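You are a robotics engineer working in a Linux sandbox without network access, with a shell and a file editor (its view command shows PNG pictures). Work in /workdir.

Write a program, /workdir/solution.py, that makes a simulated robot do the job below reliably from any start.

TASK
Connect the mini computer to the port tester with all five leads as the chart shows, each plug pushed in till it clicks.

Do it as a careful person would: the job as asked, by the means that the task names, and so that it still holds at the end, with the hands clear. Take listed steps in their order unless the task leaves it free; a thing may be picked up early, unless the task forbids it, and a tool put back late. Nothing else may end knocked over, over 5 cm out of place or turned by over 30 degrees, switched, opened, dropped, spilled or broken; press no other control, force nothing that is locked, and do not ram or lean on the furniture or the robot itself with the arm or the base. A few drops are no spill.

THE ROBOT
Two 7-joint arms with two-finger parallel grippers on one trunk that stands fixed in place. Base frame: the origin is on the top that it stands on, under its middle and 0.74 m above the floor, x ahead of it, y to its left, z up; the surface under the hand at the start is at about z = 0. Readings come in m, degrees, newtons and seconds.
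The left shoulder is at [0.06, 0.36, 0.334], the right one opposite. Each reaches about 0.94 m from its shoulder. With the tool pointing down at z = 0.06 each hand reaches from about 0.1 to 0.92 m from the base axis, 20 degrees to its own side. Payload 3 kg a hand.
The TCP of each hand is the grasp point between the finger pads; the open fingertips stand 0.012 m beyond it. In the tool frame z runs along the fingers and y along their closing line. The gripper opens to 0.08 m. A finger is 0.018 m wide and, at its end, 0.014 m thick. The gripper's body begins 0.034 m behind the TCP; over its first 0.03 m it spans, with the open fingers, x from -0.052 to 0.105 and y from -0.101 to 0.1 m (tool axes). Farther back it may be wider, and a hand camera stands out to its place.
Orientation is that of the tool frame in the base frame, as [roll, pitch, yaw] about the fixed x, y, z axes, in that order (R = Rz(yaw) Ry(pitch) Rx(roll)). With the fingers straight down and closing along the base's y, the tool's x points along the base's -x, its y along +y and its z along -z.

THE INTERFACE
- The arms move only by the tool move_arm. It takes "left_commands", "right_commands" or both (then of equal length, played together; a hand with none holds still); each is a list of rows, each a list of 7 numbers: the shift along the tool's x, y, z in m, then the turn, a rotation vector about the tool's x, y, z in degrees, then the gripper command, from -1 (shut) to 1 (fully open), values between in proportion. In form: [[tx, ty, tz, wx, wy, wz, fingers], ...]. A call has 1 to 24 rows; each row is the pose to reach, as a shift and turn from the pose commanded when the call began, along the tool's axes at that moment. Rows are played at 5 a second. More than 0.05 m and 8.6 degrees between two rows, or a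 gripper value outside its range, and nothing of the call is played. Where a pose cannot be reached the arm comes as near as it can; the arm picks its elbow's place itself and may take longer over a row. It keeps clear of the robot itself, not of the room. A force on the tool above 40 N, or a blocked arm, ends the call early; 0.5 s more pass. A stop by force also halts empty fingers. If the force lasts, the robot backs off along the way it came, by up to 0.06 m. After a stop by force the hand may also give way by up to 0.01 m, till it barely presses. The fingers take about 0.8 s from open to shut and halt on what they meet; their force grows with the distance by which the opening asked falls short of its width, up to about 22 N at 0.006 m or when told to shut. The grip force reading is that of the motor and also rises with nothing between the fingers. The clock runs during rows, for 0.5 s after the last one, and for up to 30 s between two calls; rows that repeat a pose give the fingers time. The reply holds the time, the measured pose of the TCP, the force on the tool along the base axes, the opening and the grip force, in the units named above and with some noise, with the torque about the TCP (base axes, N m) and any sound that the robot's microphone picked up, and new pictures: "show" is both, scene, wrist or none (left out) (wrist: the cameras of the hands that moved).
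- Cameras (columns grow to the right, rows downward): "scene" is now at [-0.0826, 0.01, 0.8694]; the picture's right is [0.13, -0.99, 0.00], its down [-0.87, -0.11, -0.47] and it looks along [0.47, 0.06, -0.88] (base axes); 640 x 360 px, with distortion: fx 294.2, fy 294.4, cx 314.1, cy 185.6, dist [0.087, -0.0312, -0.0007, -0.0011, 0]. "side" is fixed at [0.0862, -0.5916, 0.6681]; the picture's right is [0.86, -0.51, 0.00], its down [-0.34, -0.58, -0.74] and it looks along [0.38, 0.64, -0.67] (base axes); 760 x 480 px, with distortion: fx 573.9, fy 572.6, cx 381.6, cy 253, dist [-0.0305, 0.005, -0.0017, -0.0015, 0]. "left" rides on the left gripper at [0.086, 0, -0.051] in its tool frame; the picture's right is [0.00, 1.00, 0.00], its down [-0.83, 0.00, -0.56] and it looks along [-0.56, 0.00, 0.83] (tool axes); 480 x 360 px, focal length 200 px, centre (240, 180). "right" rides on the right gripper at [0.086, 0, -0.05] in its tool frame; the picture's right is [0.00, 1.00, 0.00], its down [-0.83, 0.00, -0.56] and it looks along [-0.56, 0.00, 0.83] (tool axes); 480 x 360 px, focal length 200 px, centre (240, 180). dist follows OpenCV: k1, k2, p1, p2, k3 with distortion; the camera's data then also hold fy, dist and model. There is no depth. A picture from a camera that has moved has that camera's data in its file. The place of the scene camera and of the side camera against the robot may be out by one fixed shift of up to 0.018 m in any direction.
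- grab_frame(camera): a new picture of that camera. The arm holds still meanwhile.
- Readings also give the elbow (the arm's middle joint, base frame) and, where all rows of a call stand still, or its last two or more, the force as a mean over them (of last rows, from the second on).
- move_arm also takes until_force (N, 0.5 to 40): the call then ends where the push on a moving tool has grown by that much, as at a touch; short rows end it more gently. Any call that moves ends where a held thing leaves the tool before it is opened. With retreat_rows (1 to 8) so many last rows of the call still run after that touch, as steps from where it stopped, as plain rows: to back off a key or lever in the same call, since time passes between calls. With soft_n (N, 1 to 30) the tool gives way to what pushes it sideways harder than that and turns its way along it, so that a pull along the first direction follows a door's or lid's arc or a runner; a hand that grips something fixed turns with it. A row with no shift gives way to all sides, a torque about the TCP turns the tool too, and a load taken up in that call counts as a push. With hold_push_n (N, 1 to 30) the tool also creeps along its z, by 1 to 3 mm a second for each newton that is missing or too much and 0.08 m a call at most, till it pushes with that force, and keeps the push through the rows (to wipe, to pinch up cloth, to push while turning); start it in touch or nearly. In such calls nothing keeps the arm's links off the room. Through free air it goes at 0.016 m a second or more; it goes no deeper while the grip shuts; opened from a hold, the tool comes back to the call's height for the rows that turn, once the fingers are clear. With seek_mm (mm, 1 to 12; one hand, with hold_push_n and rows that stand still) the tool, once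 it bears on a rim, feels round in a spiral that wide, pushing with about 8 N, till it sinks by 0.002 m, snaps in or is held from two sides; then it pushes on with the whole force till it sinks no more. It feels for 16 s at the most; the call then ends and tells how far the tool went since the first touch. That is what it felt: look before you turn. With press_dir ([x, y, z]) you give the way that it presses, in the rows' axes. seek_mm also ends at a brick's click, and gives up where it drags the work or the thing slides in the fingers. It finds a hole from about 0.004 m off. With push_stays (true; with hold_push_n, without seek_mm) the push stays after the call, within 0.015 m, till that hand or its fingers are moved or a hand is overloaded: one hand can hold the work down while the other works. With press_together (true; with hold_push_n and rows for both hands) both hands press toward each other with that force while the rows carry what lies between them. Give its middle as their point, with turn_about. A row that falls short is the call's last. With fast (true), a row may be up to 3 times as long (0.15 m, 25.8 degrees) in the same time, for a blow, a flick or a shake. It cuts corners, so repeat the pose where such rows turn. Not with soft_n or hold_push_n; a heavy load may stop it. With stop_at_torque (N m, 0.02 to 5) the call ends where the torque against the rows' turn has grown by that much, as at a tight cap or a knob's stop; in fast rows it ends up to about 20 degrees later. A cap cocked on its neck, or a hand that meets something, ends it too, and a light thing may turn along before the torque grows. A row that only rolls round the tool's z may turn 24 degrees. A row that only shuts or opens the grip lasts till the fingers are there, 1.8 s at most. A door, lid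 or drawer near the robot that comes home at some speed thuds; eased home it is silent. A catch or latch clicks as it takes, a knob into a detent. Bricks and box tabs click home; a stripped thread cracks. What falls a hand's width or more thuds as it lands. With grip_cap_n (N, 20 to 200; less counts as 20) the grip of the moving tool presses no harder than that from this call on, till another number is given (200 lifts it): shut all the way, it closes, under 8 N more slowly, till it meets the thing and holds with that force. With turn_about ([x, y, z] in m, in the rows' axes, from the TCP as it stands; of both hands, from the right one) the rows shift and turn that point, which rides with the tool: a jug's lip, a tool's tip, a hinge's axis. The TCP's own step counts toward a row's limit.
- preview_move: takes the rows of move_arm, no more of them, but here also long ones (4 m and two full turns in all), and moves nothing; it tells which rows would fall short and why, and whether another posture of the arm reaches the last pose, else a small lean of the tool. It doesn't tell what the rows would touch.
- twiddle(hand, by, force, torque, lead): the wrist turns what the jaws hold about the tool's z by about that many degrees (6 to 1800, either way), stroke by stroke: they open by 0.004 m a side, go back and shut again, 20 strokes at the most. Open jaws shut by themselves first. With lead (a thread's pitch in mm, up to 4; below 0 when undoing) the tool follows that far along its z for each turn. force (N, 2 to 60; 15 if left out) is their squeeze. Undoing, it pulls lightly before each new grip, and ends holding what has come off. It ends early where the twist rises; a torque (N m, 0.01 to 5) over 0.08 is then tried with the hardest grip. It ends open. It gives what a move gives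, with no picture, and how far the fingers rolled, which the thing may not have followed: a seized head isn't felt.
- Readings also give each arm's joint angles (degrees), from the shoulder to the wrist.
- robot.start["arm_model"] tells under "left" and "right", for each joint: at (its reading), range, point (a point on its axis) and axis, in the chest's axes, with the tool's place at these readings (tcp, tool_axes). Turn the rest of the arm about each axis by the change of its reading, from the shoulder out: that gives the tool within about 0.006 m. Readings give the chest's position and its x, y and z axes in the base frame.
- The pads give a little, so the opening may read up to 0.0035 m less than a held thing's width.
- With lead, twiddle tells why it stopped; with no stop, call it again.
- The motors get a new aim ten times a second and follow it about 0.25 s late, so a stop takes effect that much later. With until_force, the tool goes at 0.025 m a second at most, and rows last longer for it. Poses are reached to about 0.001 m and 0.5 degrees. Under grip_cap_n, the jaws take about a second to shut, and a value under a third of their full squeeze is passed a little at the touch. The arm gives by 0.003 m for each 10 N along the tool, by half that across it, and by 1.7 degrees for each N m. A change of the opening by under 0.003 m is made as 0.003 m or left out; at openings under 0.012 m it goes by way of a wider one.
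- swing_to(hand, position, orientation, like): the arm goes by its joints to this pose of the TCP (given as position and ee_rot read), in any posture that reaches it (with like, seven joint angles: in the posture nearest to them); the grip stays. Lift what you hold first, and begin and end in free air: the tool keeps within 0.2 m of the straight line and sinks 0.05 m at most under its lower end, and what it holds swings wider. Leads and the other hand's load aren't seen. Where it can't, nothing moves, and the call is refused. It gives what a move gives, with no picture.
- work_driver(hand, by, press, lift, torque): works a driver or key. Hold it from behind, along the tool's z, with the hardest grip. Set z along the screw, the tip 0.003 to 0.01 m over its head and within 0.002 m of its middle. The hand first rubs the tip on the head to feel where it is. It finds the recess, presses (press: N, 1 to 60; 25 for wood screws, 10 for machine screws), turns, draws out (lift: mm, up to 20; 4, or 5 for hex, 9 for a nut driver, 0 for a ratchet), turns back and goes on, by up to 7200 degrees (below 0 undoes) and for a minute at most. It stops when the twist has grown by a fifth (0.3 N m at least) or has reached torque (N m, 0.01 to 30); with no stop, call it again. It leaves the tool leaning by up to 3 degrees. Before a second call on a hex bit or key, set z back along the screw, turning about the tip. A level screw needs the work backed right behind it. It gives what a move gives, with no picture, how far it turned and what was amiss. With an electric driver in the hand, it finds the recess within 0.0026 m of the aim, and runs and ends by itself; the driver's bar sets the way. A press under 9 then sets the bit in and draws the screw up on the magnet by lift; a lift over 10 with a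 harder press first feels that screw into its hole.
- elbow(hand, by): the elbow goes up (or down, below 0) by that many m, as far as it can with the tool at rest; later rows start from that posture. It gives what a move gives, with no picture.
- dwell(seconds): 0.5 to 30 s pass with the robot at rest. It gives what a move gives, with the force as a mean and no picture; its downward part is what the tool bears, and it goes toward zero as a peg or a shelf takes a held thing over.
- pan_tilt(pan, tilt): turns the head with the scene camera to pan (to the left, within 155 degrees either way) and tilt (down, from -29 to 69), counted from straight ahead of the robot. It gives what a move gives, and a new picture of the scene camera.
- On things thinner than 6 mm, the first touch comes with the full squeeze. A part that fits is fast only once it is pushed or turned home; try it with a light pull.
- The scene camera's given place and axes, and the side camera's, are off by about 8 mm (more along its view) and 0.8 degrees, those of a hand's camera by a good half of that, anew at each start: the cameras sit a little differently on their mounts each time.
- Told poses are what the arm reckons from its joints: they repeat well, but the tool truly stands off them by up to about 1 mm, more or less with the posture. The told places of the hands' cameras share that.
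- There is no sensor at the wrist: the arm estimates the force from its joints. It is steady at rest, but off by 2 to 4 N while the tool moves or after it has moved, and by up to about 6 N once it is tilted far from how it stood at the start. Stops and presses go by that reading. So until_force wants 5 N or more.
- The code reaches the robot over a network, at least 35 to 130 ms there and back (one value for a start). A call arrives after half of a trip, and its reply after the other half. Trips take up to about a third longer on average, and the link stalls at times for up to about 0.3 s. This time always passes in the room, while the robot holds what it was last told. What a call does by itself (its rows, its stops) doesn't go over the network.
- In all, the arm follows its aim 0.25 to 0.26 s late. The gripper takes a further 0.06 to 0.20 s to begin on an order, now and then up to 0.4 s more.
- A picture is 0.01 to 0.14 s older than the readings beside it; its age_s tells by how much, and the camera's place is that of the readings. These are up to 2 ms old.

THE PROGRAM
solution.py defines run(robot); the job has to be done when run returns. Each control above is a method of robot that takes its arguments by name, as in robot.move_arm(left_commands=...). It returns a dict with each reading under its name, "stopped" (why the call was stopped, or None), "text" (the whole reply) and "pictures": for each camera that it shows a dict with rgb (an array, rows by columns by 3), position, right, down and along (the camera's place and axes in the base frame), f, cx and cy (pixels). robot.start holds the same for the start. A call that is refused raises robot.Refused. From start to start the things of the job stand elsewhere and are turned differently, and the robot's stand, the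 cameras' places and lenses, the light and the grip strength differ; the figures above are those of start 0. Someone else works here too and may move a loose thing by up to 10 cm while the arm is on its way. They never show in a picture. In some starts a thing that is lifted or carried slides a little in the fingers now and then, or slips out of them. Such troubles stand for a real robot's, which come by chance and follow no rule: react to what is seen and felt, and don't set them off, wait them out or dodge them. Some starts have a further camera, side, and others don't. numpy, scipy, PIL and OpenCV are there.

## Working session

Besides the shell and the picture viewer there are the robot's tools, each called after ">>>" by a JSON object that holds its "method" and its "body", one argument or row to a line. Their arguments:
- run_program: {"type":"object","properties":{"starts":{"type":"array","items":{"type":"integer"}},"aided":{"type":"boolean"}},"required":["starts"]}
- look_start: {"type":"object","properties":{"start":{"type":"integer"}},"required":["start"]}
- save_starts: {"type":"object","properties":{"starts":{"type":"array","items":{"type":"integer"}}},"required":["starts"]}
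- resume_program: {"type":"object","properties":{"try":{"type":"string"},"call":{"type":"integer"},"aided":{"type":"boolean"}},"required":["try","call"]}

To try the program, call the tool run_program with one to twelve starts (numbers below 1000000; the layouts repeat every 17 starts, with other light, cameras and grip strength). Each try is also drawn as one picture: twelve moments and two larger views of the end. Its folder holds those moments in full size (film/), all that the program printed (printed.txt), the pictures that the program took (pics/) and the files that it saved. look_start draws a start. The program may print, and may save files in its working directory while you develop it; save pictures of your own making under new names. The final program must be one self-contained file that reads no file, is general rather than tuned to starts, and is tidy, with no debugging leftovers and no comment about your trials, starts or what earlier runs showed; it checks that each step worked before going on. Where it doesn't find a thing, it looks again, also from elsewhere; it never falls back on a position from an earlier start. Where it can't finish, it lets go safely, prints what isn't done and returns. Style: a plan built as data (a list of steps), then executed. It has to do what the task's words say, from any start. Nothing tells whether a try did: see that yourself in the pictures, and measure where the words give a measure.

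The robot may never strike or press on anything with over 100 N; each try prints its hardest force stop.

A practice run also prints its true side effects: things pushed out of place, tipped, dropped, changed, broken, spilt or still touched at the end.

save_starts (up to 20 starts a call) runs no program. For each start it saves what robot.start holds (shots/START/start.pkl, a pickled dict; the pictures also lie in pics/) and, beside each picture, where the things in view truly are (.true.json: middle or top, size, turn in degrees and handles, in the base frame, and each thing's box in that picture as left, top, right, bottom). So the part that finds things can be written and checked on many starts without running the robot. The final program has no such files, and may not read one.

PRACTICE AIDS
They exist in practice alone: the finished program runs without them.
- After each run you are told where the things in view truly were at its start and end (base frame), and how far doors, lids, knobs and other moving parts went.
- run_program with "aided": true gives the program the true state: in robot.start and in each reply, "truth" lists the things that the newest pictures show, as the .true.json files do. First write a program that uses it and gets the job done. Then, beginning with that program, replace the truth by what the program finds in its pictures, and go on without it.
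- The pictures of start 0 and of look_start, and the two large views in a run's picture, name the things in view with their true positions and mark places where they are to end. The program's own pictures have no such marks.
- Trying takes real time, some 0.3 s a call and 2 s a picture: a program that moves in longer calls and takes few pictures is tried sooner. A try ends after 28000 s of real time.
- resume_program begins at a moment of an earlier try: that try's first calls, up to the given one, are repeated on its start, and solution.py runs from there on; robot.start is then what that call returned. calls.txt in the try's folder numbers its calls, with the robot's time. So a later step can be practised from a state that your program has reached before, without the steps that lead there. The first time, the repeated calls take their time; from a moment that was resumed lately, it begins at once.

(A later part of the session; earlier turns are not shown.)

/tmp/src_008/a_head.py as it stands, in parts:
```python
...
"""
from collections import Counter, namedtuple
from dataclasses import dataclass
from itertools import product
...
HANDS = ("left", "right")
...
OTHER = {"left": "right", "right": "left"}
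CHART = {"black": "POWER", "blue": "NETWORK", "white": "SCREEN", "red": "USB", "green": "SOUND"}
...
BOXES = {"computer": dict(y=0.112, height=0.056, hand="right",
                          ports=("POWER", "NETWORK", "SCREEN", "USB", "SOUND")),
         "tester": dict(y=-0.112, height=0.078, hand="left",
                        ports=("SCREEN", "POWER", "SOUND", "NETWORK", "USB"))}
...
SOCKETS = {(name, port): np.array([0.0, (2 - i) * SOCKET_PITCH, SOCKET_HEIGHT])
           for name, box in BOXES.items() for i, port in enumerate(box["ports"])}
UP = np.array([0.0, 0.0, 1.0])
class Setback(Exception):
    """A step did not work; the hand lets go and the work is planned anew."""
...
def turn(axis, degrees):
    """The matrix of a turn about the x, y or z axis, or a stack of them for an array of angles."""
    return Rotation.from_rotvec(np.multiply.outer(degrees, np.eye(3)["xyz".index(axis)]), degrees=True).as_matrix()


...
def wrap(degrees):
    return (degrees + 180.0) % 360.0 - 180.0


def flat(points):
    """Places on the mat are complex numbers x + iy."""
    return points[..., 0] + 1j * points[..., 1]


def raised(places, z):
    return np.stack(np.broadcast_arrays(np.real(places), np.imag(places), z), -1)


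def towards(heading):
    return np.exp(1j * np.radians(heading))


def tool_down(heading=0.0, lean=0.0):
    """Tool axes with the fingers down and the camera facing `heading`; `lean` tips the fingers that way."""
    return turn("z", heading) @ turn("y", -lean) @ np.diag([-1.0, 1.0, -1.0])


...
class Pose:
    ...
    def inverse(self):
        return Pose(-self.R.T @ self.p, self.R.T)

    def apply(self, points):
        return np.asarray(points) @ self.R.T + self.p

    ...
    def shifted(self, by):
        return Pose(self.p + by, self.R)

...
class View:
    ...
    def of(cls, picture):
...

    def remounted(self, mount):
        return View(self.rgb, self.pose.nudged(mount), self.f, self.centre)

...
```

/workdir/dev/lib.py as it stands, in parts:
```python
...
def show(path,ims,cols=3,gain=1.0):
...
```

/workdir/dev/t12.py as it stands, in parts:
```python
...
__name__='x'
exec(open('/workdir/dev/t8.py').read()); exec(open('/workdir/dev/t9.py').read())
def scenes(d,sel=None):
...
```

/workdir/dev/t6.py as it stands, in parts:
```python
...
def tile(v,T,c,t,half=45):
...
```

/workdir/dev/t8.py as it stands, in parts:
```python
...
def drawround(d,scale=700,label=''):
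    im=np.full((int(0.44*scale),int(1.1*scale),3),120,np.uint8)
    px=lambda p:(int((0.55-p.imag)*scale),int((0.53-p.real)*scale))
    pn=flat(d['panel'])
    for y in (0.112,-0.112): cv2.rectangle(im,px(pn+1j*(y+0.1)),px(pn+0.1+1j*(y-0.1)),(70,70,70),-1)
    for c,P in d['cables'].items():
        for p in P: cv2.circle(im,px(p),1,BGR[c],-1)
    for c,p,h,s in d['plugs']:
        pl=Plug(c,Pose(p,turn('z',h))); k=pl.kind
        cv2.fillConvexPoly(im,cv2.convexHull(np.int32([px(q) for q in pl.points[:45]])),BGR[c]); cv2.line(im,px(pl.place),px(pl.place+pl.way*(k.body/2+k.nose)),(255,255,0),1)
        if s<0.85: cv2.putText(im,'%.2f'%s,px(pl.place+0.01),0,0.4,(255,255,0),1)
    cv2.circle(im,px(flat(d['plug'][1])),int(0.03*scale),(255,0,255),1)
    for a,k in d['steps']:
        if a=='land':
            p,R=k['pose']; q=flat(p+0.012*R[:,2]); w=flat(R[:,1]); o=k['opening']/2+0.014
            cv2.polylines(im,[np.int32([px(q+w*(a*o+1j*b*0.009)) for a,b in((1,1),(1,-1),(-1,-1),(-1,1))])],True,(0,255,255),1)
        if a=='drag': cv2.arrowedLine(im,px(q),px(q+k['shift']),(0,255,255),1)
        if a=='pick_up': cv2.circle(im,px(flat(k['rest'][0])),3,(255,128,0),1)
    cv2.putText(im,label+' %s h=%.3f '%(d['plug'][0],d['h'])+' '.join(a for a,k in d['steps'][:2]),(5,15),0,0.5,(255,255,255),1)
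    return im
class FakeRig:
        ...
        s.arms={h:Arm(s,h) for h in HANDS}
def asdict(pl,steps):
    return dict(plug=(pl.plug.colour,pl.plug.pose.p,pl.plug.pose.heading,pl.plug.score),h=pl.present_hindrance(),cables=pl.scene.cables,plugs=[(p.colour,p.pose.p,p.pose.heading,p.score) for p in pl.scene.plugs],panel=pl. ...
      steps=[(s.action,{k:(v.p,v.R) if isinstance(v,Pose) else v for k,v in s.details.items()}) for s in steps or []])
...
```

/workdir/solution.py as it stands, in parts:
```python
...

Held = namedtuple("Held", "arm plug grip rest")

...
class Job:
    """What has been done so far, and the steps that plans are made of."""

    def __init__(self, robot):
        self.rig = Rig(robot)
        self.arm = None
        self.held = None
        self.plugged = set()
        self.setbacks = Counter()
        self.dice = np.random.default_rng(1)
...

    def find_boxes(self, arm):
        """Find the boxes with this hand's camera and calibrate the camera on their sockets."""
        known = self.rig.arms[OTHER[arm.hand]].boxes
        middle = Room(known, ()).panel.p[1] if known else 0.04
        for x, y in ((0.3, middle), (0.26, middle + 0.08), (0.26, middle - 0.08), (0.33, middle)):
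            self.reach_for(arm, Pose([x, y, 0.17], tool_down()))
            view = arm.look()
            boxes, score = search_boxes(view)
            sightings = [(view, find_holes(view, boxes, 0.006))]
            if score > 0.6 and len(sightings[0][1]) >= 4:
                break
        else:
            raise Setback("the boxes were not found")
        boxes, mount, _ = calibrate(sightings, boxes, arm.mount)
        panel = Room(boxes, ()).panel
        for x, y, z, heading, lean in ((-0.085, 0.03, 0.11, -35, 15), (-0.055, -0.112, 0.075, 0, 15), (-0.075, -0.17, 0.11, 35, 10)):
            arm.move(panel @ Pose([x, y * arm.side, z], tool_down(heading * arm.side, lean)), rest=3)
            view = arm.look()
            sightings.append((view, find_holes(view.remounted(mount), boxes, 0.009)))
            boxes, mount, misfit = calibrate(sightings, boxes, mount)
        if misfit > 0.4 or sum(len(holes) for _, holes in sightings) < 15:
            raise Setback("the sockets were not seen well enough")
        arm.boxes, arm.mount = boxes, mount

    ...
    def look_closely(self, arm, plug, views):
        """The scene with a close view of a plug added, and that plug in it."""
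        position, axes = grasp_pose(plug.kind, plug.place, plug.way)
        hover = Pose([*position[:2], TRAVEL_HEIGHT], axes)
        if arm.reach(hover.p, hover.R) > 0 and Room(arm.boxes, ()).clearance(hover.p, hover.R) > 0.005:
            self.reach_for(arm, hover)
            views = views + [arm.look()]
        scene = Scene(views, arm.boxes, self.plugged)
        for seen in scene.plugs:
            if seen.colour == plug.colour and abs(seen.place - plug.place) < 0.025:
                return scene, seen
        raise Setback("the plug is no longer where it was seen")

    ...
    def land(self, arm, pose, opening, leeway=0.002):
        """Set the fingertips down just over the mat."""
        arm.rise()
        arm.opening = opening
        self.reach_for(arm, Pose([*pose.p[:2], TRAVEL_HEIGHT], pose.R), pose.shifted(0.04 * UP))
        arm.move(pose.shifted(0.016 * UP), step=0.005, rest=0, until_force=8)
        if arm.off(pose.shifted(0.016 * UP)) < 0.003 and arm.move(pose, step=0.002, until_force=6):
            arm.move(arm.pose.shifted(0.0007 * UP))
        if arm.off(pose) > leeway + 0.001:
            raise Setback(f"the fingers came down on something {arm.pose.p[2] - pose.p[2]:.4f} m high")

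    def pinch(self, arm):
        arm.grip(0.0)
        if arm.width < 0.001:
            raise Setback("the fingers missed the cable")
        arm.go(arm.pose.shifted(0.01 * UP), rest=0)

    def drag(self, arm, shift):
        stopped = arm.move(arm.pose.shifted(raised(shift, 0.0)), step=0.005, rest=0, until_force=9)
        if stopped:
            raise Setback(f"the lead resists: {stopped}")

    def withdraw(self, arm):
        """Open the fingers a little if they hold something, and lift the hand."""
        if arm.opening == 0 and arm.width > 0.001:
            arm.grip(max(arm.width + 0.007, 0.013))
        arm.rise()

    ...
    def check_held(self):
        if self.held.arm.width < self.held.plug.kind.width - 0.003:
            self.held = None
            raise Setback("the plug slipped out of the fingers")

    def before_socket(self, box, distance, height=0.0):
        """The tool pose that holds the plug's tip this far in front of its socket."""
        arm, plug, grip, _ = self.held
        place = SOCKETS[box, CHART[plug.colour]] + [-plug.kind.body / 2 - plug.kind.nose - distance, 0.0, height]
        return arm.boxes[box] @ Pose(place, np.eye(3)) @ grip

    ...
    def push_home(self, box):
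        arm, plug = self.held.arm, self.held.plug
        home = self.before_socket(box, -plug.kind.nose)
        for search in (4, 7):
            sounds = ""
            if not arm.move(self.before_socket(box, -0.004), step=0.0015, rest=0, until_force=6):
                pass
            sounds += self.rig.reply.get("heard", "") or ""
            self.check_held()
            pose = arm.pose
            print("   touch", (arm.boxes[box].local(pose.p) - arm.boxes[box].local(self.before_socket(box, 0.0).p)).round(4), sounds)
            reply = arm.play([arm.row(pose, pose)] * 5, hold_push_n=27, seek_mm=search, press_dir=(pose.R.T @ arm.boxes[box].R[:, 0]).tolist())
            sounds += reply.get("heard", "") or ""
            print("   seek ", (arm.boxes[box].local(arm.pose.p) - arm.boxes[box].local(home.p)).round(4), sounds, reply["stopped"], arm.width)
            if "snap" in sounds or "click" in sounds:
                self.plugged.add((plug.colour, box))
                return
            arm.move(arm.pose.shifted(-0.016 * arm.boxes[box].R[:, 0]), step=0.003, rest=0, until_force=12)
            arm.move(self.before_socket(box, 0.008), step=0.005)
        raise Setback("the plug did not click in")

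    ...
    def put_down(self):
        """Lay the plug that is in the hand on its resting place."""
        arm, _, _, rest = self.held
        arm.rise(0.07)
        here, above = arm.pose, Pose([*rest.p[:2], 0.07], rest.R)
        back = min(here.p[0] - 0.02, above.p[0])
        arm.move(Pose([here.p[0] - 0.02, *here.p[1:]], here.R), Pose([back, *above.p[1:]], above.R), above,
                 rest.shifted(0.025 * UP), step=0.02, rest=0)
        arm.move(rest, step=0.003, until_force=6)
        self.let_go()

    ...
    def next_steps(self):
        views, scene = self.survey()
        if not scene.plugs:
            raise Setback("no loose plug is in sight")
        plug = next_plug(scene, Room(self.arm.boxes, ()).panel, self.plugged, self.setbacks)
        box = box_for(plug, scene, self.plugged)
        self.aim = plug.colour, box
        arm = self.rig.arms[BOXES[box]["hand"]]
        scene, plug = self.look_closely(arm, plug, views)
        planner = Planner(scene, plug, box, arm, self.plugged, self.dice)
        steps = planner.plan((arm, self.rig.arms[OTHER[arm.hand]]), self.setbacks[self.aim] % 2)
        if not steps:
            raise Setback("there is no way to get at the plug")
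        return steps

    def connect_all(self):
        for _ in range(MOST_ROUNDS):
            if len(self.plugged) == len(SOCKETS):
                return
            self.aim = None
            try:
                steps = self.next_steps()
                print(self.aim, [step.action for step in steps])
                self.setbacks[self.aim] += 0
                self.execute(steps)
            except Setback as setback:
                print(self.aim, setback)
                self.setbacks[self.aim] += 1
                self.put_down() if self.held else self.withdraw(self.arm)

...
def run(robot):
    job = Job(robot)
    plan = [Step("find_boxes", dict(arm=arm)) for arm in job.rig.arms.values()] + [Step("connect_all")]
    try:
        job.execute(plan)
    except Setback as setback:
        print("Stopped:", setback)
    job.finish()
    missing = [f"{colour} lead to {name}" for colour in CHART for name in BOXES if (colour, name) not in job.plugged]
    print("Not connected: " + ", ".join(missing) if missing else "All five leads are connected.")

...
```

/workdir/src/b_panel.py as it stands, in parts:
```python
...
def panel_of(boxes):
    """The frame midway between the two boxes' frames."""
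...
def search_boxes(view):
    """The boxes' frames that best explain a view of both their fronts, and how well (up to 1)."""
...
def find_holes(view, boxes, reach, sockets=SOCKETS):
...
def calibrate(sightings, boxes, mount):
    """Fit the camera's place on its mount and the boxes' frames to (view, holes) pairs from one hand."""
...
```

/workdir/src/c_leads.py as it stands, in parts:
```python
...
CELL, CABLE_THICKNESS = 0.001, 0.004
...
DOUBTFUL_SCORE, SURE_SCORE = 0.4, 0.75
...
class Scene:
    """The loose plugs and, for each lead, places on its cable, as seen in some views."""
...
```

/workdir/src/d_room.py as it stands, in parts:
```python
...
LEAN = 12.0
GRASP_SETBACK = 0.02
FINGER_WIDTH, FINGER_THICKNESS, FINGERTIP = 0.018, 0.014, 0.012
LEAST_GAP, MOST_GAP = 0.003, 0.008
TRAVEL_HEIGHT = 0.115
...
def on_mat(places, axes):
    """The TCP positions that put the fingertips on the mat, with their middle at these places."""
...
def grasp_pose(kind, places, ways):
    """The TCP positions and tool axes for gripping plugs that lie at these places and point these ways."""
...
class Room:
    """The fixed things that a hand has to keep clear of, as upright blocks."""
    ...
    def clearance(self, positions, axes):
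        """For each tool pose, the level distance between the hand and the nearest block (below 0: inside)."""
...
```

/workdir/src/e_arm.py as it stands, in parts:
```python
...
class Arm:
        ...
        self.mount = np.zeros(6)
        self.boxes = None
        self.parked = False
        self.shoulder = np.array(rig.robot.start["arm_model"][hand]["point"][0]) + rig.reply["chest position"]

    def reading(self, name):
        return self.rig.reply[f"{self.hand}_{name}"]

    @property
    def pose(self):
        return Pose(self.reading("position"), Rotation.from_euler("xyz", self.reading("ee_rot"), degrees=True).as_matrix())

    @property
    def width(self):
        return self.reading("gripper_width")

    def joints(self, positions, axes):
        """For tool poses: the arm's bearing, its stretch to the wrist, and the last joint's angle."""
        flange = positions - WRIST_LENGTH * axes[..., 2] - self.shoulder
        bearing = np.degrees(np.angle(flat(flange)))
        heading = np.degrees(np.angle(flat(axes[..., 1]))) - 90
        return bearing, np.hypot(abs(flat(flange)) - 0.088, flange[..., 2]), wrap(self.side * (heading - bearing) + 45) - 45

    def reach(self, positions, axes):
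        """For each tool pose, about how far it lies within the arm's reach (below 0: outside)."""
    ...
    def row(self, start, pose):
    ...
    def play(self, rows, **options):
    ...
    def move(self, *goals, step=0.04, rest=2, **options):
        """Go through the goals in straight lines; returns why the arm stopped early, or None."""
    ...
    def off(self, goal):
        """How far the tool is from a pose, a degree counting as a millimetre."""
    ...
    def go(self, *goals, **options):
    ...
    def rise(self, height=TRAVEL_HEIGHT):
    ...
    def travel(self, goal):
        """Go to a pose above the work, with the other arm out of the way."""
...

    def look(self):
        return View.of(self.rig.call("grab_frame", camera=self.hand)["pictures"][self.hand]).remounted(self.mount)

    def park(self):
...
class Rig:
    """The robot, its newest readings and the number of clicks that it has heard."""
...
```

```bash
cd /workdir; cat > src/f_plan.py <<'E'


# ---------------------------------------------------------------- planning

Step = namedtuple("Step", "action details", defaults=[{}])
Option = namedtuple("Option", "cost way spot steps")
NO_OPTION = Option(np.inf, None, None, [])

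SPARE_ROOM = 0.008
LEAD_REACH = 0.42
PINCH_OPENING = 0.016
FLAT_CABLE_WEIGHT = 0.3


def box_for(plug, scene, plugged):
    """The box that a plug belongs in: the one that its lead still lacks, or else the one on its side."""
    free = [name for name in BOXES if (plug.colour, name) not in plugged]
    if len(free) == 1:
        return free[0]
    mates = [other for other in scene.plugs if other.colour == plug.colour and other is not plug and other.sure]
    leftwards = plug.place.imag - mates[0].place.imag if mates else plug.way.imag
    return "computer" if leftwards > 0 else "tester"


def next_plug(scene, panel, plugged, attempts):
    """Plugs in front of the boxes go first, before plugged leads cover them; troublesome ones wait."""
    spot = {plug: panel.local(plug.pose.p) for plug in scene.plugs}
    trouble = {plug: len(attempts[plug.colour, box_for(plug, scene, plugged)]) // 6 + (not plug.sure) for plug in scene.plugs}
    plugs = sorted(scene.plugs, key=lambda plug: (trouble[plug], not plug.sure, abs(spot[plug][1]) > 0.27, -spot[plug][0]))
    choice = plugs[0]
    for plug in plugs[1:]:
        (x, y, _), (other_x, other_y, _) = spot[choice], spot[plug]
        if plug.sure and trouble[plug] == trouble[choice] and -0.16 < other_x < x and x > -0.11 and abs(y - other_y) < 0.06:
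            choice = plug
    return choice


def cable_course(cable, spots):
    """The middle, direction and length of the piece of a cable that lies around each of these spots."""
    around = abs(cable - spots[:, None]) < 0.012
    middles = around @ cable / around.sum(1)
    spread = ((cable - middles[:, None]) ** 2 * around).sum(1) / around.sum(1)
    return middles, np.exp(0.5j * np.angle(spread)), np.sqrt(12 * abs(spread))


class Planner:
    """Plans the next steps for one plug: connect it, or first make it fit to be gripped.

    Every option has a cost in metres of hindrance that it leaves; what was tried before costs more."""

    def __init__(self, scene, plug, box, arm, plugged, attempts, dice):
        self.scene, self.plug, self.box, self.arm, self.attempts, self.dice = scene, plug, box, arm, attempts, dice
        self.room, self.panel = Room(arm.boxes, plugged), panel_of(arm.boxes)
        self.anchors = [flat(arm.boxes[name].apply(SOCKETS[name, CHART[colour]] - [0.04, 0, 0]))
                        for colour, name in plugged if colour == plug.colour]
        parts = [(cable, colour, CABLE_THICKNESS) for colour, cable in scene.cables.items()]
        parts += [(other.points, other.colour, other.kind.height if other.sure else CABLE_THICKNESS) for other in scene.plugs]
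        self.places = np.concatenate([part[0] for part in parts])
        self.leads, self.heights = (np.concatenate([np.full(len(part[0]), part[i]) for part in parts]) for i in (1, 2))
        self.on_plug = self.heights > CABLE_THICKNESS
        self.foreign = (self.leads != plug.colour) | (abs(self.places - plug.place) > 0.04)
        self.here = np.array([plug.place]), np.array([plug.way])

    def plan(self, other_arm):
        """The cheapest option."""
        options = [self.connection()]
        for arm, extra in ((self.arm, 0.0), (other_arm, 0.003)):
            for way, base in ((self.shift, 0.002), (self.sweep, 0.004), (self.tow, 0.005)):
                if base + extra < min(option.cost for option in options):
                    option = way(arm)
                    options.append(option._replace(cost=option.cost + base + extra))
        return min(options, key=lambda option: option.cost)

    # -------- what is in the way

    def uniform(self, low, high, count):
        return self.dice.uniform(low, high, count)

    def weariness(self, way, spots):
        earlier = np.array([option.spot for option in self.attempts if option.way == way], complex)
        return 0.002 * len(earlier) + 0.012 * (abs(np.subtract.outer(spots, earlier)) < 0.012).sum(-1)

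    def crowding(self, places, ways, others, spare, weights=1.0, former=None):
        """How far the others reach into the fingers' room if the plug lay at these places, pointing these ways.

        With `former`, the others' present places, none of them can get to the plug's other side."""
        kind = self.plug.kind
        local = (others - places[:, None]) / ways[:, None] - (kind.body / 2 - GRASP_SETBACK + 0.001)
        sides = np.sign(local.imag)
        if former is not None:
            beside = ((former - self.plug.place) / self.plug.way).imag
            sides = np.where(abs(beside) > kind.width / 2, np.sign(beside), sides)
        depth = spare + np.minimum(kind.width / 2 + LEAST_GAP + FINGER_THICKNESS + 0.001 - sides * local.imag,
                                   FINGER_WIDTH / 2 + 0.002 - abs(local.real))
        return sum((depth * weights * (sides == side)).max(1, initial=0) for side in (1, -1))

    def confinement(self, places, ways, spare):
        """How far the room or the arm's limits rule out gripping the plug there and turning it to its socket."""
        grasp = grasp_pose(self.plug.kind, places, ways)
        twist = abs(wrap(self.arm.side * np.degrees(np.angle(ways)) + 55)) - 115
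        return np.clip([0.005 + spare - self.room.clearance(*grasp), spare - self.arm.reach(*grasp), twist / 1000], 0, None).sum(0)

    def hindrance(self, places, ways, chosen, spare, moved=None):
        """What a plug lying there would have against it; flat cables count less, as it can be lifted over them."""
        weights = np.where(self.on_plug[chosen], 1.0, FLAT_CABLE_WEIGHT)
        others, former = (self.places[chosen], None) if moved is None else (moved, self.places[chosen])
        return self.crowding(places, ways, others, spare, weights, former) + self.confinement(places, ways, spare)

    def landing_room(self, spots, headings, leans, opening, chosen):
        """How far the fingertips would be from the chosen places when set down on each of the spots."""
        local = (self.places[chosen] - spots[:, None]) / towards(headings)[:, None]
        leans = np.radians(np.broadcast_to(leans, spots.shape))[:, None]
        slope, heights = np.tan(abs(leans)) + 1e-6, self.heights[chosen]
        ahead = local.real * np.where(leans < 0, -1, 1) + FINGER_WIDTH / 2 * np.cos(leans)
        lengthwise = np.maximum(ahead - np.minimum(FINGER_WIDTH, heights / slope), -ahead - heights * slope)
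        return np.maximum(lengthwise, abs(local.imag) - FINGER_THICKNESS - opening / 2).min(1, initial=1)

    def passable(self, arm, starts, shifts, axes):
        """Whether the hand can come down at each start and move along the mat by each shift."""
        fine = arm.reach(on_mat(starts, axes) + 0.1 * UP, axes) > 0
        for part in (0.0, 0.25, 0.6, 1.0):
            positions = on_mat(starts[fine] + part * shifts[fine], axes[fine])
            fine[fine] = (self.room.clearance(positions, axes[fine]) > 0.004) & (arm.reach(positions, axes[fine]) > 0)
        return fine

    def resting_place(self, arm, grip, least):
        """The cost and the pose of a free place, at least so far off, where a hand with this grip can lay the plug."""
        plug, count = self.plug, 1200
        places = plug.place + self.uniform(least, 0.13, count) * towards(self.uniform(0, 360, count))
        along_cable = places - (plug.place - 0.12 * plug.way)
        bends = self.uniform(-30, 30, count)
        ways = along_cable / abs(along_cable) * towards(bends)
        turns = turn("z", np.degrees(np.angle(ways)))
        tool = raised(places, plug.kind.height / 2) + turns @ grip.p, turns @ grip.R
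        cost = self.hindrance(places, ways, np.flatnonzero(self.leads != plug.colour)[::2], 0.014)
        cost += 0.015 * abs(places - plug.place) + abs(bends) / 30000 + 0.1 * np.maximum(0.1 - abs(along_cable), 0)
        cost += 0.1 * np.maximum(0.025 - abs(self.places[self.on_plug & self.foreign] - places[:, None]).min(1, initial=1), 0)
        cost += sum(np.maximum(abs(places - anchor) - LEAD_REACH, 0) for anchor in self.anchors)
        cost += (self.room.clearance(*tool) < 0.006) | (arm.reach(*tool) < 0) | (abs(np.angle(ways / plug.way, deg=True)) > 60)
        best = cost.argmin()
        return cost[best], Pose(raised(places[best], plug.kind.height / 2), turns[best])

    # -------- the options

    def connection(self):
        """Grip the plug right down on the mat and push it into its socket."""
        if self.confinement(*self.here, 0.0)[0] > 0:
            return NO_OPTION
        crowding = {gap: self.crowding(*self.here, self.places[self.foreign], gap - LEAST_GAP)[0]
                    for gap in np.linspace(MOST_GAP, LEAST_GAP, 6)}
        gap = min(crowding, key=crowding.get)
        pose = Pose(*grasp_pose(self.plug.kind, self.plug.place, self.plug.way))
        _, rest = self.resting_place(self.arm, self.plug.pose.inverse() @ pose, 0.0)
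        return Option(crowding[gap] + 0.012 * (crowding[gap] > 0) + self.weariness("connect", self.plug.place),
                      "connect", self.plug.place,
                      [Step("land", dict(arm=self.arm, pose=pose, opening=self.plug.kind.width + 2 * gap)),
                       Step("take_hold", dict(plug=self.plug, rest=rest)), Step("bring_to_socket", dict(box=self.box)),
                       Step("push_home", dict(box=self.box)), Step("let_go")])

    def shift(self, arm):
        """Grip the plug's upper half, above the cables that lie beside it, and lay it on a free place."""
        plug, kind, options = self.plug, self.plug.kind, [NO_OPTION]
        local = (self.places - plug.place) / plug.way
        on_top = abs(local.imag) < kind.width / 2 - 0.002
        in_the_way = np.flatnonzero(self.foreign & (self.on_plug | on_top))
        for along, heading, gap in product((0.0, -0.008, 0.008), (0, 180), (0.005, LEAST_GAP)):
            spot, heading = np.array([plug.place + along * plug.way]), np.array([plug.pose.heading + heading])
            axes, opening = tool_down(heading), kind.width + 2 * gap
            if self.landing_room(spot, heading, 0.0, opening, in_the_way) > 0.0005 and self.passable(arm, spot, 0 * spot, axes):
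                pose = Pose(on_mat(spot, axes)[0] + (CABLE_THICKNESS + 0.0005) * UP, axes[0])
                cost, rest = self.resting_place(arm, plug.pose.inverse() @ pose, 0.015)
                options.append(Option(cost + 0.1 * abs(along) + 0.2 * (0.005 - gap) + self.weariness("shift", plug.place),
                                      "shift", plug.place,
                                      [Step("lower", dict(arm=arm, pose=pose, opening=opening)),
                                       Step("take_hold", dict(plug=plug, rest=rest)), Step("put_down")]))
                if len(options) > 2:
                    break
        return min(options, key=lambda option: option.cost)

    def strokes(self, arm, near):
        """Random strokes of the shut fingers, upright or leaning back, that can start on the bare mat."""
        count = 5000
        chances = 1 / (0.02 + abs(self.places[near] - self.plug.place))
        contacts = self.dice.choice(self.places[near], count, p=chances / chances.sum())
        pushes = self.panel.heading + 180 + self.uniform(-1, 1, count) * self.dice.choice([35, 180], count)
        leans = self.dice.choice([0.0, 0.0, 20.0, -32.0], count)
        headings = pushes + 180 * (leans > 0) + 90 * self.dice.integers(4, size=count) * (leans == 0)
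        askew = wrap(2 * (headings - self.panel.heading)) / 2
        headings -= askew * (abs(askew) < self.dice.choice([0, 35], count))
        run_up = self.uniform(0.008, 0.035, count)
        starts, shifts = contacts - run_up * towards(pushes), (run_up + self.uniform(0.005, 0.1, count)) * towards(pushes)
        axes, landing = tool_down(headings, leans), self.landing_room(starts, headings, leans, 0.0, near)
        keep = landing > 0.0015
        keep[keep] = self.passable(arm, starts[keep], shifts[keep], axes[keep])
        return starts[keep], shifts[keep], axes[keep], landing[keep]

    def sweep(self, arm):
        """Push the plug's lead, or what lies against it, aside with the shut fingers."""
        plug = self.plug
        near = np.flatnonzero(abs(self.places - plug.place) < 0.18)[::2]
        starts, shifts, axes, landing = self.strokes(arm, near)
        if not len(starts):
            return NO_OPTION
        places, leads, foreign, on_plug = self.places[near], self.leads[near], self.foreign[near], self.on_plug[near]
        ways = (shifts / abs(shifts))[:, None]
        local = (places - starts[:, None]) / ways
        depth = (abs(shifts)[:, None] + 0.01 - local.real).clip(0) * ((abs(local.imag) < 0.012) & (local.real > 0))
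        after = np.tile(np.r_[places, plug.place + plug.way * np.array([0.015, -0.015])], (len(starts), 1))
        glancing = np.zeros(len(starts), bool)
        for colour in np.unique(leads):
            own = np.r_[leads == colour, [colour == plug.colour] * 2]
            lead, hits = places[leads == colour], depth[:, leads == colour]
            contact, push = hits.argmax(1), hits.max(1)
            glancing |= (push > 0) & (abs((cable_course(lead, lead)[1][contact] / ways[:, 0]).imag) < 0.65)
            after[:, own] += ways * push[:, None] * np.clip(1.25 - abs(after[:, own] - lead[contact, None]) / 0.14, 0, 1)
        after, (front, rear) = after[:, :-2], after[:, -2:].T

        cost = self.hindrance((front + rear) / 2, (front - rear) / abs(front - rear), near[foreign], SPARE_ROOM, after[:, foreign])
        cost[cost >= 0.8 * self.hindrance(*self.here, near[foreign], SPARE_ROOM)] = np.inf
        cost += 0.02 * abs(shifts) + np.maximum(0.006 - landing, 0) + 0.02 * glancing + self.weariness("sweep", starts)
        on_nose = on_plug & ~foreign & (((places - plug.place) / plug.way).real > 0)
        cost += 0.004 * (depth[:, on_plug] > 0).any(1) + 0.008 * (depth[:, on_nose] > 0).any(1)
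        cost += 0.04 * abs(after - places)[:, on_plug & foreign].max(1, initial=0)
        best = cost.argmin()
        return Option(cost[best], "sweep", starts[best],
                      [Step("land", dict(arm=arm, pose=Pose(on_mat(starts[best], axes[best]), axes[best]), opening=0.0)),
                       Step("drag", dict(shift=shifts[best])), Step("let_go")])

    def tow(self, arm):
        """Pinch the plug's cable and pull the plug along by it."""
        plug, cable, count = self.plug, self.scene.cables[self.plug.colour], 1500
        usable = (abs(cable - plug.place) > 0.045) & (abs(cable - plug.place) < 0.24)
        for anchor in self.anchors:
            usable &= abs(cable - anchor) > 0.1
        if not usable.any():
            return NO_OPTION
        starts, course, length = cable_course(cable, self.dice.choice(cable[usable], count))
        headings = np.degrees(np.angle(course)) + 180 * self.dice.integers(2, size=count) + self.uniform(-20, 20, count)
        axes = tool_down(headings)
        back = (starts - plug.place) / abs(starts - plug.place)
        shifts = self.uniform(0.03, 0.18, count) * back * towards(self.uniform(-30, 30, count))
        landing = self.landing_room(starts, headings, 0.0, PINCH_OPENING, np.flatnonzero((self.leads != plug.colour) | self.on_plug)[::2])
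        keep = (landing > 0.002) & (length > 0.017)
        for anchor in self.anchors:
            keep &= abs(starts + shifts - anchor) + abs(starts - plug.place) < LEAD_REACH + 0.04
        keep[keep] = self.passable(arm, starts[keep], shifts[keep], axes[keep])
        if not keep.any():
            return NO_OPTION
        starts, shifts, axes, landing = starts[keep], shifts[keep], axes[keep], landing[keep]

        ways = (plug.place - starts - shifts) / abs(plug.place - starts - shifts)
        cost = self.hindrance(starts + shifts + ways * abs(starts - plug.place), ways,
                              np.flatnonzero(self.leads != plug.colour)[::2], SPARE_ROOM)
        cost += 0.02 * (abs(shifts) + abs(starts - plug.place)) + np.maximum(0.006 - landing, 0) + self.weariness("tow", starts)
        best = cost.argmin()
        return Option(cost[best], "tow", starts[best],
                      [Step("land", dict(arm=arm, pose=Pose(on_mat(starts[best], axes[best]), axes[best]), opening=PINCH_OPENING)),
                       Step("pinch"), Step("drag", dict(shift=shifts[best])), Step("let_go")])
E
python - <<'E'
p='/workdir/src/c_leads.py'; s=open(p).read()
s=s.replace('''    @property
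    def place(self):
        return flat(self.pose.p)
''','''    @property
    def sure(self):
        return self.score > SURE_SCORE

    @property
    def place(self):
        return flat(self.pose.p)
''')
open(p,'w').write(s)
E
cat > src/g_job.py <<'E'


# ---------------------------------------------------------------- doing the job

Held = namedtuple("Held", "plug grip rest")

MOST_ROUNDS = 90
CARRY_HEIGHT = 0.07
SEARCH_STATIONS = [(0.3, 0.0), (0.26, 0.08), (0.26, -0.08), (0.33, 0.0), (0.28, 0.04)]
CALIBRATION_STATIONS = [(-0.085, 0.03, 0.11, -35, 15), (-0.055, -0.112, 0.075, 0, 15), (-0.075, -0.17, 0.11, 35, 10)]
SURVEY_STATIONS = [(-0.045, 0.2, 0.25), (-0.045, -0.2, 0.25), (-0.1, -0.3, 0.18), (-0.1, 0.0, 0.18), (-0.1, 0.3, 0.18),
                   (0.02, 0.33, 0.2), (0.02, -0.33, 0.2)]


class Job:
    """What has been done so far, and the steps that plans are made of."""

    def __init__(self, robot):
        self.rig = Rig(robot)
        self.arm = self.rig.arms["left"]
        self.held = None
        self.mat_height = 0.0
        self.plugged = set()
        self.attempts = defaultdict(list)
        self.dice = np.random.default_rng(1)

    def execute(self, steps):
        for step in steps:
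            getattr(self, step.action)(**step.details)

    def reach_for(self, arm, goal):
        self.arm = arm
        arm.travel(goal)

    # -------- looking

    def find_boxes(self, arm):
        """Find the boxes with this hand's camera and calibrate the camera on their sockets."""
        known = self.rig.arms[OTHER[arm.hand]].boxes
        middle = panel_of(known).p[1] if known else 0.04
        for x, y in SEARCH_STATIONS:
            with suppress(Setback):
                self.reach_for(arm, Pose([x, middle + y, 0.17], tool_down()))
                return self.calibrate_camera(arm)
        raise Setback("the boxes and their sockets were not found")

    @staticmethod
    def calibrate_camera(arm):
        view = arm.look()
        boxes, score = search_boxes(view)
        sightings = [(view, find_holes(view, boxes, 0.006))]
        if score < 0.6 or len(sightings[0][1]) < 4:
            raise Setback("the boxes are not in sight")
        boxes, mount, misfit = calibrate(sightings, boxes, arm.mount)
        panel = panel_of(boxes)
        for x, y, z, heading, lean in CALIBRATION_STATIONS:
            arm.move(panel @ Pose([x, y * arm.side, z], tool_down(heading * arm.side, lean)), rest=3)
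            view = arm.look()
            sightings.append((view, find_holes(view.remounted(mount), boxes, 0.009)))
            boxes, mount, misfit = calibrate(sightings, boxes, mount)
        if misfit > 0.4 or sum(len(holes) for _, holes in sightings) < 15:
            raise Setback("the sockets were not seen well enough")
        arm.boxes, arm.mount = boxes, mount

    def survey(self):
        """Views from above and the scene in them; more are taken while no plug is clearly seen."""
        arm, views = self.arm, []
        face, nearer_side = panel_of(arm.boxes).p[0], np.copysign(1, arm.pose.p[1])
        for x, y, z in SURVEY_STATIONS:
            station = Pose([face + x, y * nearer_side, z], tool_down(0, -25))
            if arm.reach(station.p, station.R) > 0 and Room(arm.boxes, ()).clearance(station.p, station.R) > 0.01:
                with suppress(Setback):
                    self.reach_for(arm, station)
                    views.append(arm.look())
                if len(views) >= 2:
                    scene = Scene(views, arm.boxes, self.plugged)
                    if any(plug.sure for plug in scene.plugs):
                        return views, scene
        return views, Scene(views, arm.boxes, self.plugged)

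    def look_closely(self, arm, plug, views):
        """The scene with a close view of a plug added, and that plug in it."""
        for heading, lean in ((plug.pose.heading, LEAN), (-90 * arm.side, 0), (0, -10)):
            hover = Pose(raised(plug.place - 0.005 * towards(heading), TRAVEL_HEIGHT), tool_down(heading, lean))
            if arm.reach(hover.p, hover.R) > 0 and Room(arm.boxes, ()).clearance(hover.p, hover.R) > 0.005:
                self.reach_for(arm, hover)
                views = views + [arm.look()]
                break
        scene = Scene(views, arm.boxes, self.plugged)
        for seen in scene.plugs:
            if seen.colour == plug.colour and abs(seen.place - plug.place) < 0.025:
                return scene, seen
        raise Setback("the plug is no longer where it was seen")

    # -------- steps on the mat

    def descend(self, arm, pose, opening, depth):
        """Lower the hand to a pose and so much further, or to a touch; returns how far above the pose it ends."""
        arm.rise()
        arm.opening = opening
        self.reach_for(arm, Pose([*pose.p[:2], TRAVEL_HEIGHT], pose.R))
        arm.go(pose.shifted(0.045 * UP), rest=1)
        if not arm.move(pose.shifted(0.014 * UP), step=0.005, rest=1, until_force=8):
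            arm.move(pose.shifted(-depth * UP), step=0.002, until_force=6)
        height = arm.pose.p[2] - pose.p[2]
        if arm.off(pose.shifted(height * UP)) > 0.003:
            raise Setback("the fingers were pushed aside")
        return height

    def land(self, arm, pose, opening):
        """Set the fingertips down on the bare mat, and ease them off it."""
        self.mat_height = self.descend(arm, pose, opening, 0.005)
        if self.mat_height > 0.002:
            raise Setback("the fingers came down on something")
        arm.go(arm.pose.shifted(0.0006 * UP), rest=1)

    def lower(self, arm, pose, opening):
        """Bring the fingertips down to just above the cables."""
        self.mat_height = 0.0
        if self.descend(arm, pose, opening, 0.0) > 0.003:
            raise Setback("the fingers came down on something")

    def pinch(self):
        self.arm.grip(0.0)
        if self.arm.width < 0.001:
            raise Setback("the fingers missed the cable")
        self.arm.go(self.arm.pose.shifted(0.01 * UP), rest=0)

    def drag(self, shift):
        if self.arm.move(self.arm.pose.shifted(raised(shift, 0.0)), step=0.005, rest=0, until_force=9):
            raise Setback("the lead resists")

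    def let_go(self):
        """Open the fingers a little if they hold something, and lift the hand."""
        arm, self.held = self.arm, None
        if arm.opening == 0 and arm.width > 0.001:
            arm.grip(max(arm.width + 0.007, 0.013))
        arm.rise()

    # -------- steps with a plug in the hand

    def take_hold(self, plug, rest):
        arm = self.arm
        arm.grip(0.0)
        if not -0.002 < arm.width - plug.kind.width < 0.001:
            raise Setback("the fingers do not hold the plug")
        (along, _, height), tool = plug.pose.local(arm.pose.p), arm.pose
        askew = wrap(2 * (np.degrees(np.angle(flat(tool.R[:, 1]) / plug.way)) - 90)) / 2
        axes = plug.pose.R.T @ turn("z", -askew) @ tool.R
        self.held = Held(plug, Pose([along, 0.0, height - self.mat_height], axes), rest)

    def check_held(self):
        if self.arm.width < self.held.plug.kind.width - 0.003:
            self.held = None
            raise Setback("the plug slipped out of the fingers")

    def before_socket(self, box, distance, height=0.0):
        """The tool pose that holds the plug's tip this far in front of its socket."""
        plug, grip, _ = self.held
        place = SOCKETS[box, CHART[plug.colour]] + [-plug.kind.body / 2 - plug.kind.nose - distance, 0.0, height]
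        return self.arm.boxes[box] @ Pose(place, np.eye(3)) @ grip

    def bring_to_socket(self, box):
        arm, above = self.arm, self.before_socket(box, 0.03, 0.032)
        lifted = Pose([*arm.pose.p[:2], above.p[2]], arm.pose.R)
        clear = Pose([min(lifted.p[0], above.p[0]), *lifted.p[1:]], lifted.R)
        arm.go(lifted, clear, above, step=0.02, rest=1)
        self.check_held()
        arm.go(self.before_socket(box, 0.012, 0.024), self.before_socket(box, 0.012), step=0.005, rest=1, until_force=8)

    def push_home(self, box):
        """Touch the socket, feel for its hole and push till the plug clicks."""
        arm, plug, clicks = self.arm, self.held.plug, self.rig.clicks
        frame = arm.boxes[box]
        for search in (4, 7, 10):
            arm.move(self.before_socket(box, -0.005), step=0.0015, rest=0, until_force=6)
            self.check_held()
            touch = arm.pose
            if self.rig.clicks == clicks:
                arm.press(frame.R[:, 0], 27, seek_mm=search)
            if self.rig.clicks == clicks and frame.local(arm.pose.p)[0] - frame.local(touch.p)[0] > 0.004:
                arm.press(frame.R[:, 0], 30, wiggle=0.001)
            if self.rig.clicks > clicks:
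                self.plugged.add((plug.colour, box))
                arm.learn_offset((frame.local(arm.pose.p) - frame.local(self.before_socket(box, 0.0).p))[1])
                return
            arm.move(arm.pose.shifted(-0.018 * frame.R[:, 0]), step=0.003, rest=0, until_force=15)
            arm.go(self.before_socket(box, 0.01), step=0.005, until_force=15)
        raise Setback("the plug did not click in")

    def put_down(self):
        """Lay the plug that is in the hand on its resting place."""
        arm, goal = self.arm, self.held.rest @ self.held.grip
        lifted, above = (Pose([*pose.p[:2], CARRY_HEIGHT], pose.R) for pose in (arm.pose, goal))
        arm.move(lifted, above, goal.shifted(0.02 * UP), step=0.02, rest=0)
        arm.move(Pose([*arm.pose.p[:2], goal.p[2] - 0.001], arm.pose.R), step=0.003, rest=1, until_force=6)
        self.let_go()

    # -------- the whole job

    def next_steps(self):
        """Look at the mat and plan what to do about the plug that lies best."""
        views, scene = self.survey()
        if not scene.plugs:
            self.arm = self.rig.arms[OTHER[self.arm.hand]]
            raise Setback("no loose plug is in sight")
        plug = next_plug(scene, panel_of(self.arm.boxes), self.plugged, self.attempts)
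        box = box_for(plug, scene, self.plugged)
        arm, attempts = self.rig.arms[BOXES[box]["hand"]], self.attempts[plug.colour, box]
        attempts.append(NO_OPTION)
        scene, plug = self.look_closely(arm, plug, views)
        attempts[-1] = Planner(scene, plug, box, arm, self.plugged, attempts, self.dice).plan(self.rig.arms[OTHER[arm.hand]])
        if attempts[-1].cost > 0.5:
            raise Setback(f"there is no way to get at the {plug.colour} plug")
        return attempts[-1].steps

    def connect_all(self):
        for _ in range(MOST_ROUNDS):
            if len(self.plugged) == len(SOCKETS):
                return
            try:
                self.execute(self.next_steps())
            except Setback as setback:
                print(f"Trying again, as {setback}.")
                self.free_the_hand()

    def free_the_hand(self):
        with suppress(Setback):
            self.put_down() if self.held else self.let_go()

    def finish(self):
        self.free_the_hand()
        for arm in self.rig.arms.values():
            with suppress(Setback):
                arm.park()


def run(robot):
    job = Job(robot)
    plan = [Step("find_boxes", dict(arm=arm)) for arm in job.rig.arms.values()] + [Step("connect_all")]
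    try:
        job.execute(plan)
    except Setback as setback:
        print(f"Stopped, as {setback}.")
    job.finish()
    missing = [f"{colour} lead to {name}" for colour in CHART for name in BOXES if (colour, name) not in job.plugged]
    print("Not connected: " + ", ".join(missing) if missing else "All five leads are connected.")
E
python - <<'E'
p='/workdir/src/a_head.py'; s=open(p).read()
s=s.replace("from collections import Counter, namedtuple\n","from collections import defaultdict, namedtuple\nfrom contextlib import suppress\n")
open(p,'w').write(s)
p='/workdir/src/e_arm.py'; s=open(p).read()
s=s.replace('''    def look(self):
''','''    def press(self, direction, force, wiggle=0.0, **options):
        """Push with a steady force, moving the hand a little from side to side and up and down if asked."""
        pose = self.pose
        sideways = [np.cross(direction, UP), UP, np.cross(UP, direction), -UP, 0 * UP]
        rows = [self.row(pose, pose.shifted(wiggle * way)) for way in sideways for _ in range(3 if wiggle else 1)]
        self.play(rows, hold_push_n=force, press_dir=(pose.R.T @ direction).tolist(), **options)

    def learn_offset(self, leftwards):
        """Trust the touch over the camera: a socket lay this much further left than it was seen."""
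        step = np.clip(0.6 * leftwards, -0.001, 0.001)
        self.boxes = {name: box.shifted(step * box.R[:, 1]) for name, box in self.boxes.items()}
        self.mount[0] += step

    def look(self):
''')
open(p,'w').write(s)
E
```

```text
(no output)
```

```bash
cd /workdir; python - <<'E'
p='/workdir/src/g_job.py'; s=open(p).read()
s=s.replace('''        lifted, above = (Pose([*pose.p[:2], CARRY_HEIGHT], pose.R) for pose in (arm.pose, goal))
''','''        beside_boxes = panel_of(arm.boxes).local(arm.pose.p)[0] > -0.01
        lifted, above = (Pose([*pose.p[:2], 0.1 if beside_boxes else 0.07], pose.R) for pose in (arm.pose, goal))
''').replace("CARRY_HEIGHT = 0.07\n","")
open(p,'w').write(s)
p='/workdir/src/f_plan.py'; s=open(p).read()
s=s.replace('''        cost += (self.room.clearance(*tool) < 0.006) | (arm.reach(*tool) < 0) | (abs(np.angle(ways / plug.way, deg=True)) > 60)
''','''        cost += (self.room.clearance(*tool) < 0.006) | (arm.reach(*tool) < 0) | (self.panel.local(tool[0])[:, 0] > -0.04)
        cost += abs(np.angle(ways / plug.way, deg=True)) > 60
''')
open(p,'w').write(s)
p='/workdir/dev/t8.py'; s=open(p).read()
s=s[:s.index("def asdict")]
s=s.replace("if a=='land':","if a in('land','lower'):")
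s=s.replace("        if a=='pick_up': cv2.circle(im,px(flat(k['rest'][0])),3,(255,128,0),1)\n","        if a=='take_hold': q=flat(k['rest'][0]); w=flat(k['rest'][1][:,0]); cv2.arrowedLine(im,px(q-0.015*w),px(q+0.02*w),(255,128,0),1,tipLength=0.3)\n")
s=s.replace("' %s h=%.3f '%(d['plug'][0],d['h'])+' '.join(a for a,k in d['steps'][:2])","' %s %s %.3f %s'%(d['plug'][0],d.get('way'),d['h'],d.get('end','')[:32])")
s+='''def asdict(pl,o):
    return dict(plug=(pl.plug.colour,pl.plug.pose.p,pl.plug.pose.heading,pl.plug.score),h=o.cost,way=o.way,cables=pl.scene.cables,plugs=[(p.colour,p.pose.p,p.pose.heading,p.score) for p in pl.scene.plugs],panel=pl.panel.p,
      steps=[(s.action,{k:(v.p,v.R) if isinstance(v,Pose) else v for k,v in s.details.items()}) for s in o.steps])
'''
open(p,'w').write(s)
E
cat > dev/t14.py <<'E'
import sys
__name__='x'
exec(open('/workdir/dev/t12.py').read().split("if sys.argv[0]")[0])
rig=FakeRig(); ims=[]; dice=np.random.default_rng(0)
for a in sys.argv[1:]:
    d,sel=a.split(':'); sel=[int(x) for x in sel.split(',')]
    for i,r,vs,boxes,plugged,truth in scenes('/workdir/runs/'+d,sel):
        for h in HANDS: rig.arms[h].boxes=boxes
        sc=Scene(vs,boxes,plugged)
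        ps=[p for p in sc.plugs if p.colour==r['plug'][0] and abs(p.place-flat(r['plug'][1]))<0.03]
        if not ps: print(d,i,'lost'); continue
        arm=rig.arms[BOXES[r['box']]['hand']]
        t=time.time(); pl=Planner(sc,ps[0],r['box'],arm,plugged,[],dice); o=pl.plan(rig.arms[OTHER[arm.hand]])
        print(d,i,ps[0].colour,o.way,'%.3f'%o.cost,'%.1fs'%(time.time()-t),o.steps and o.steps[0].details['arm'] is arm)
        ims.append(drawround(asdict(pl,o),470,d[-2:]+'#%d'%i))
show('/workdir/v/a.png',ims,3)
E
python dev/t14.py 008_start5:0,1,3,4,6,7,12,13,18,21,24 008_start7:0,1,2,3,5,8,12
```

```text
008_start5 0 white sweep 0.005 0.3s True
008_start5 1 white connect 0.000 0.1s True
008_start5 3 black None inf 0.3s []
008_start5 4 black None inf 0.3s []
008_start5 6 black sweep 0.020 0.3s True
008_start5 7 black shift 0.003 0.1s True
008_start5 12 black sweep 0.009 0.3s True
008_start5 13 black shift 0.003 0.2s True
008_start5 18 red sweep 0.012 0.3s True
008_start5 21 blue sweep 0.007 0.3s True
008_start5 24 green sweep 0.008 0.3s True
008_start7 0 red sweep 0.045 0.4s True
008_start7 1 red sweep 0.068 0.3s False
008_start7 2 red sweep 0.016 0.4s True
008_start7 3 red sweep 0.016 0.3s True
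008_start7 5 white connect 0.000 0.1s True
008_start7 8 black shift 0.007 0.4s True
008_start7 12 white connect 0.000 0.1s True
```

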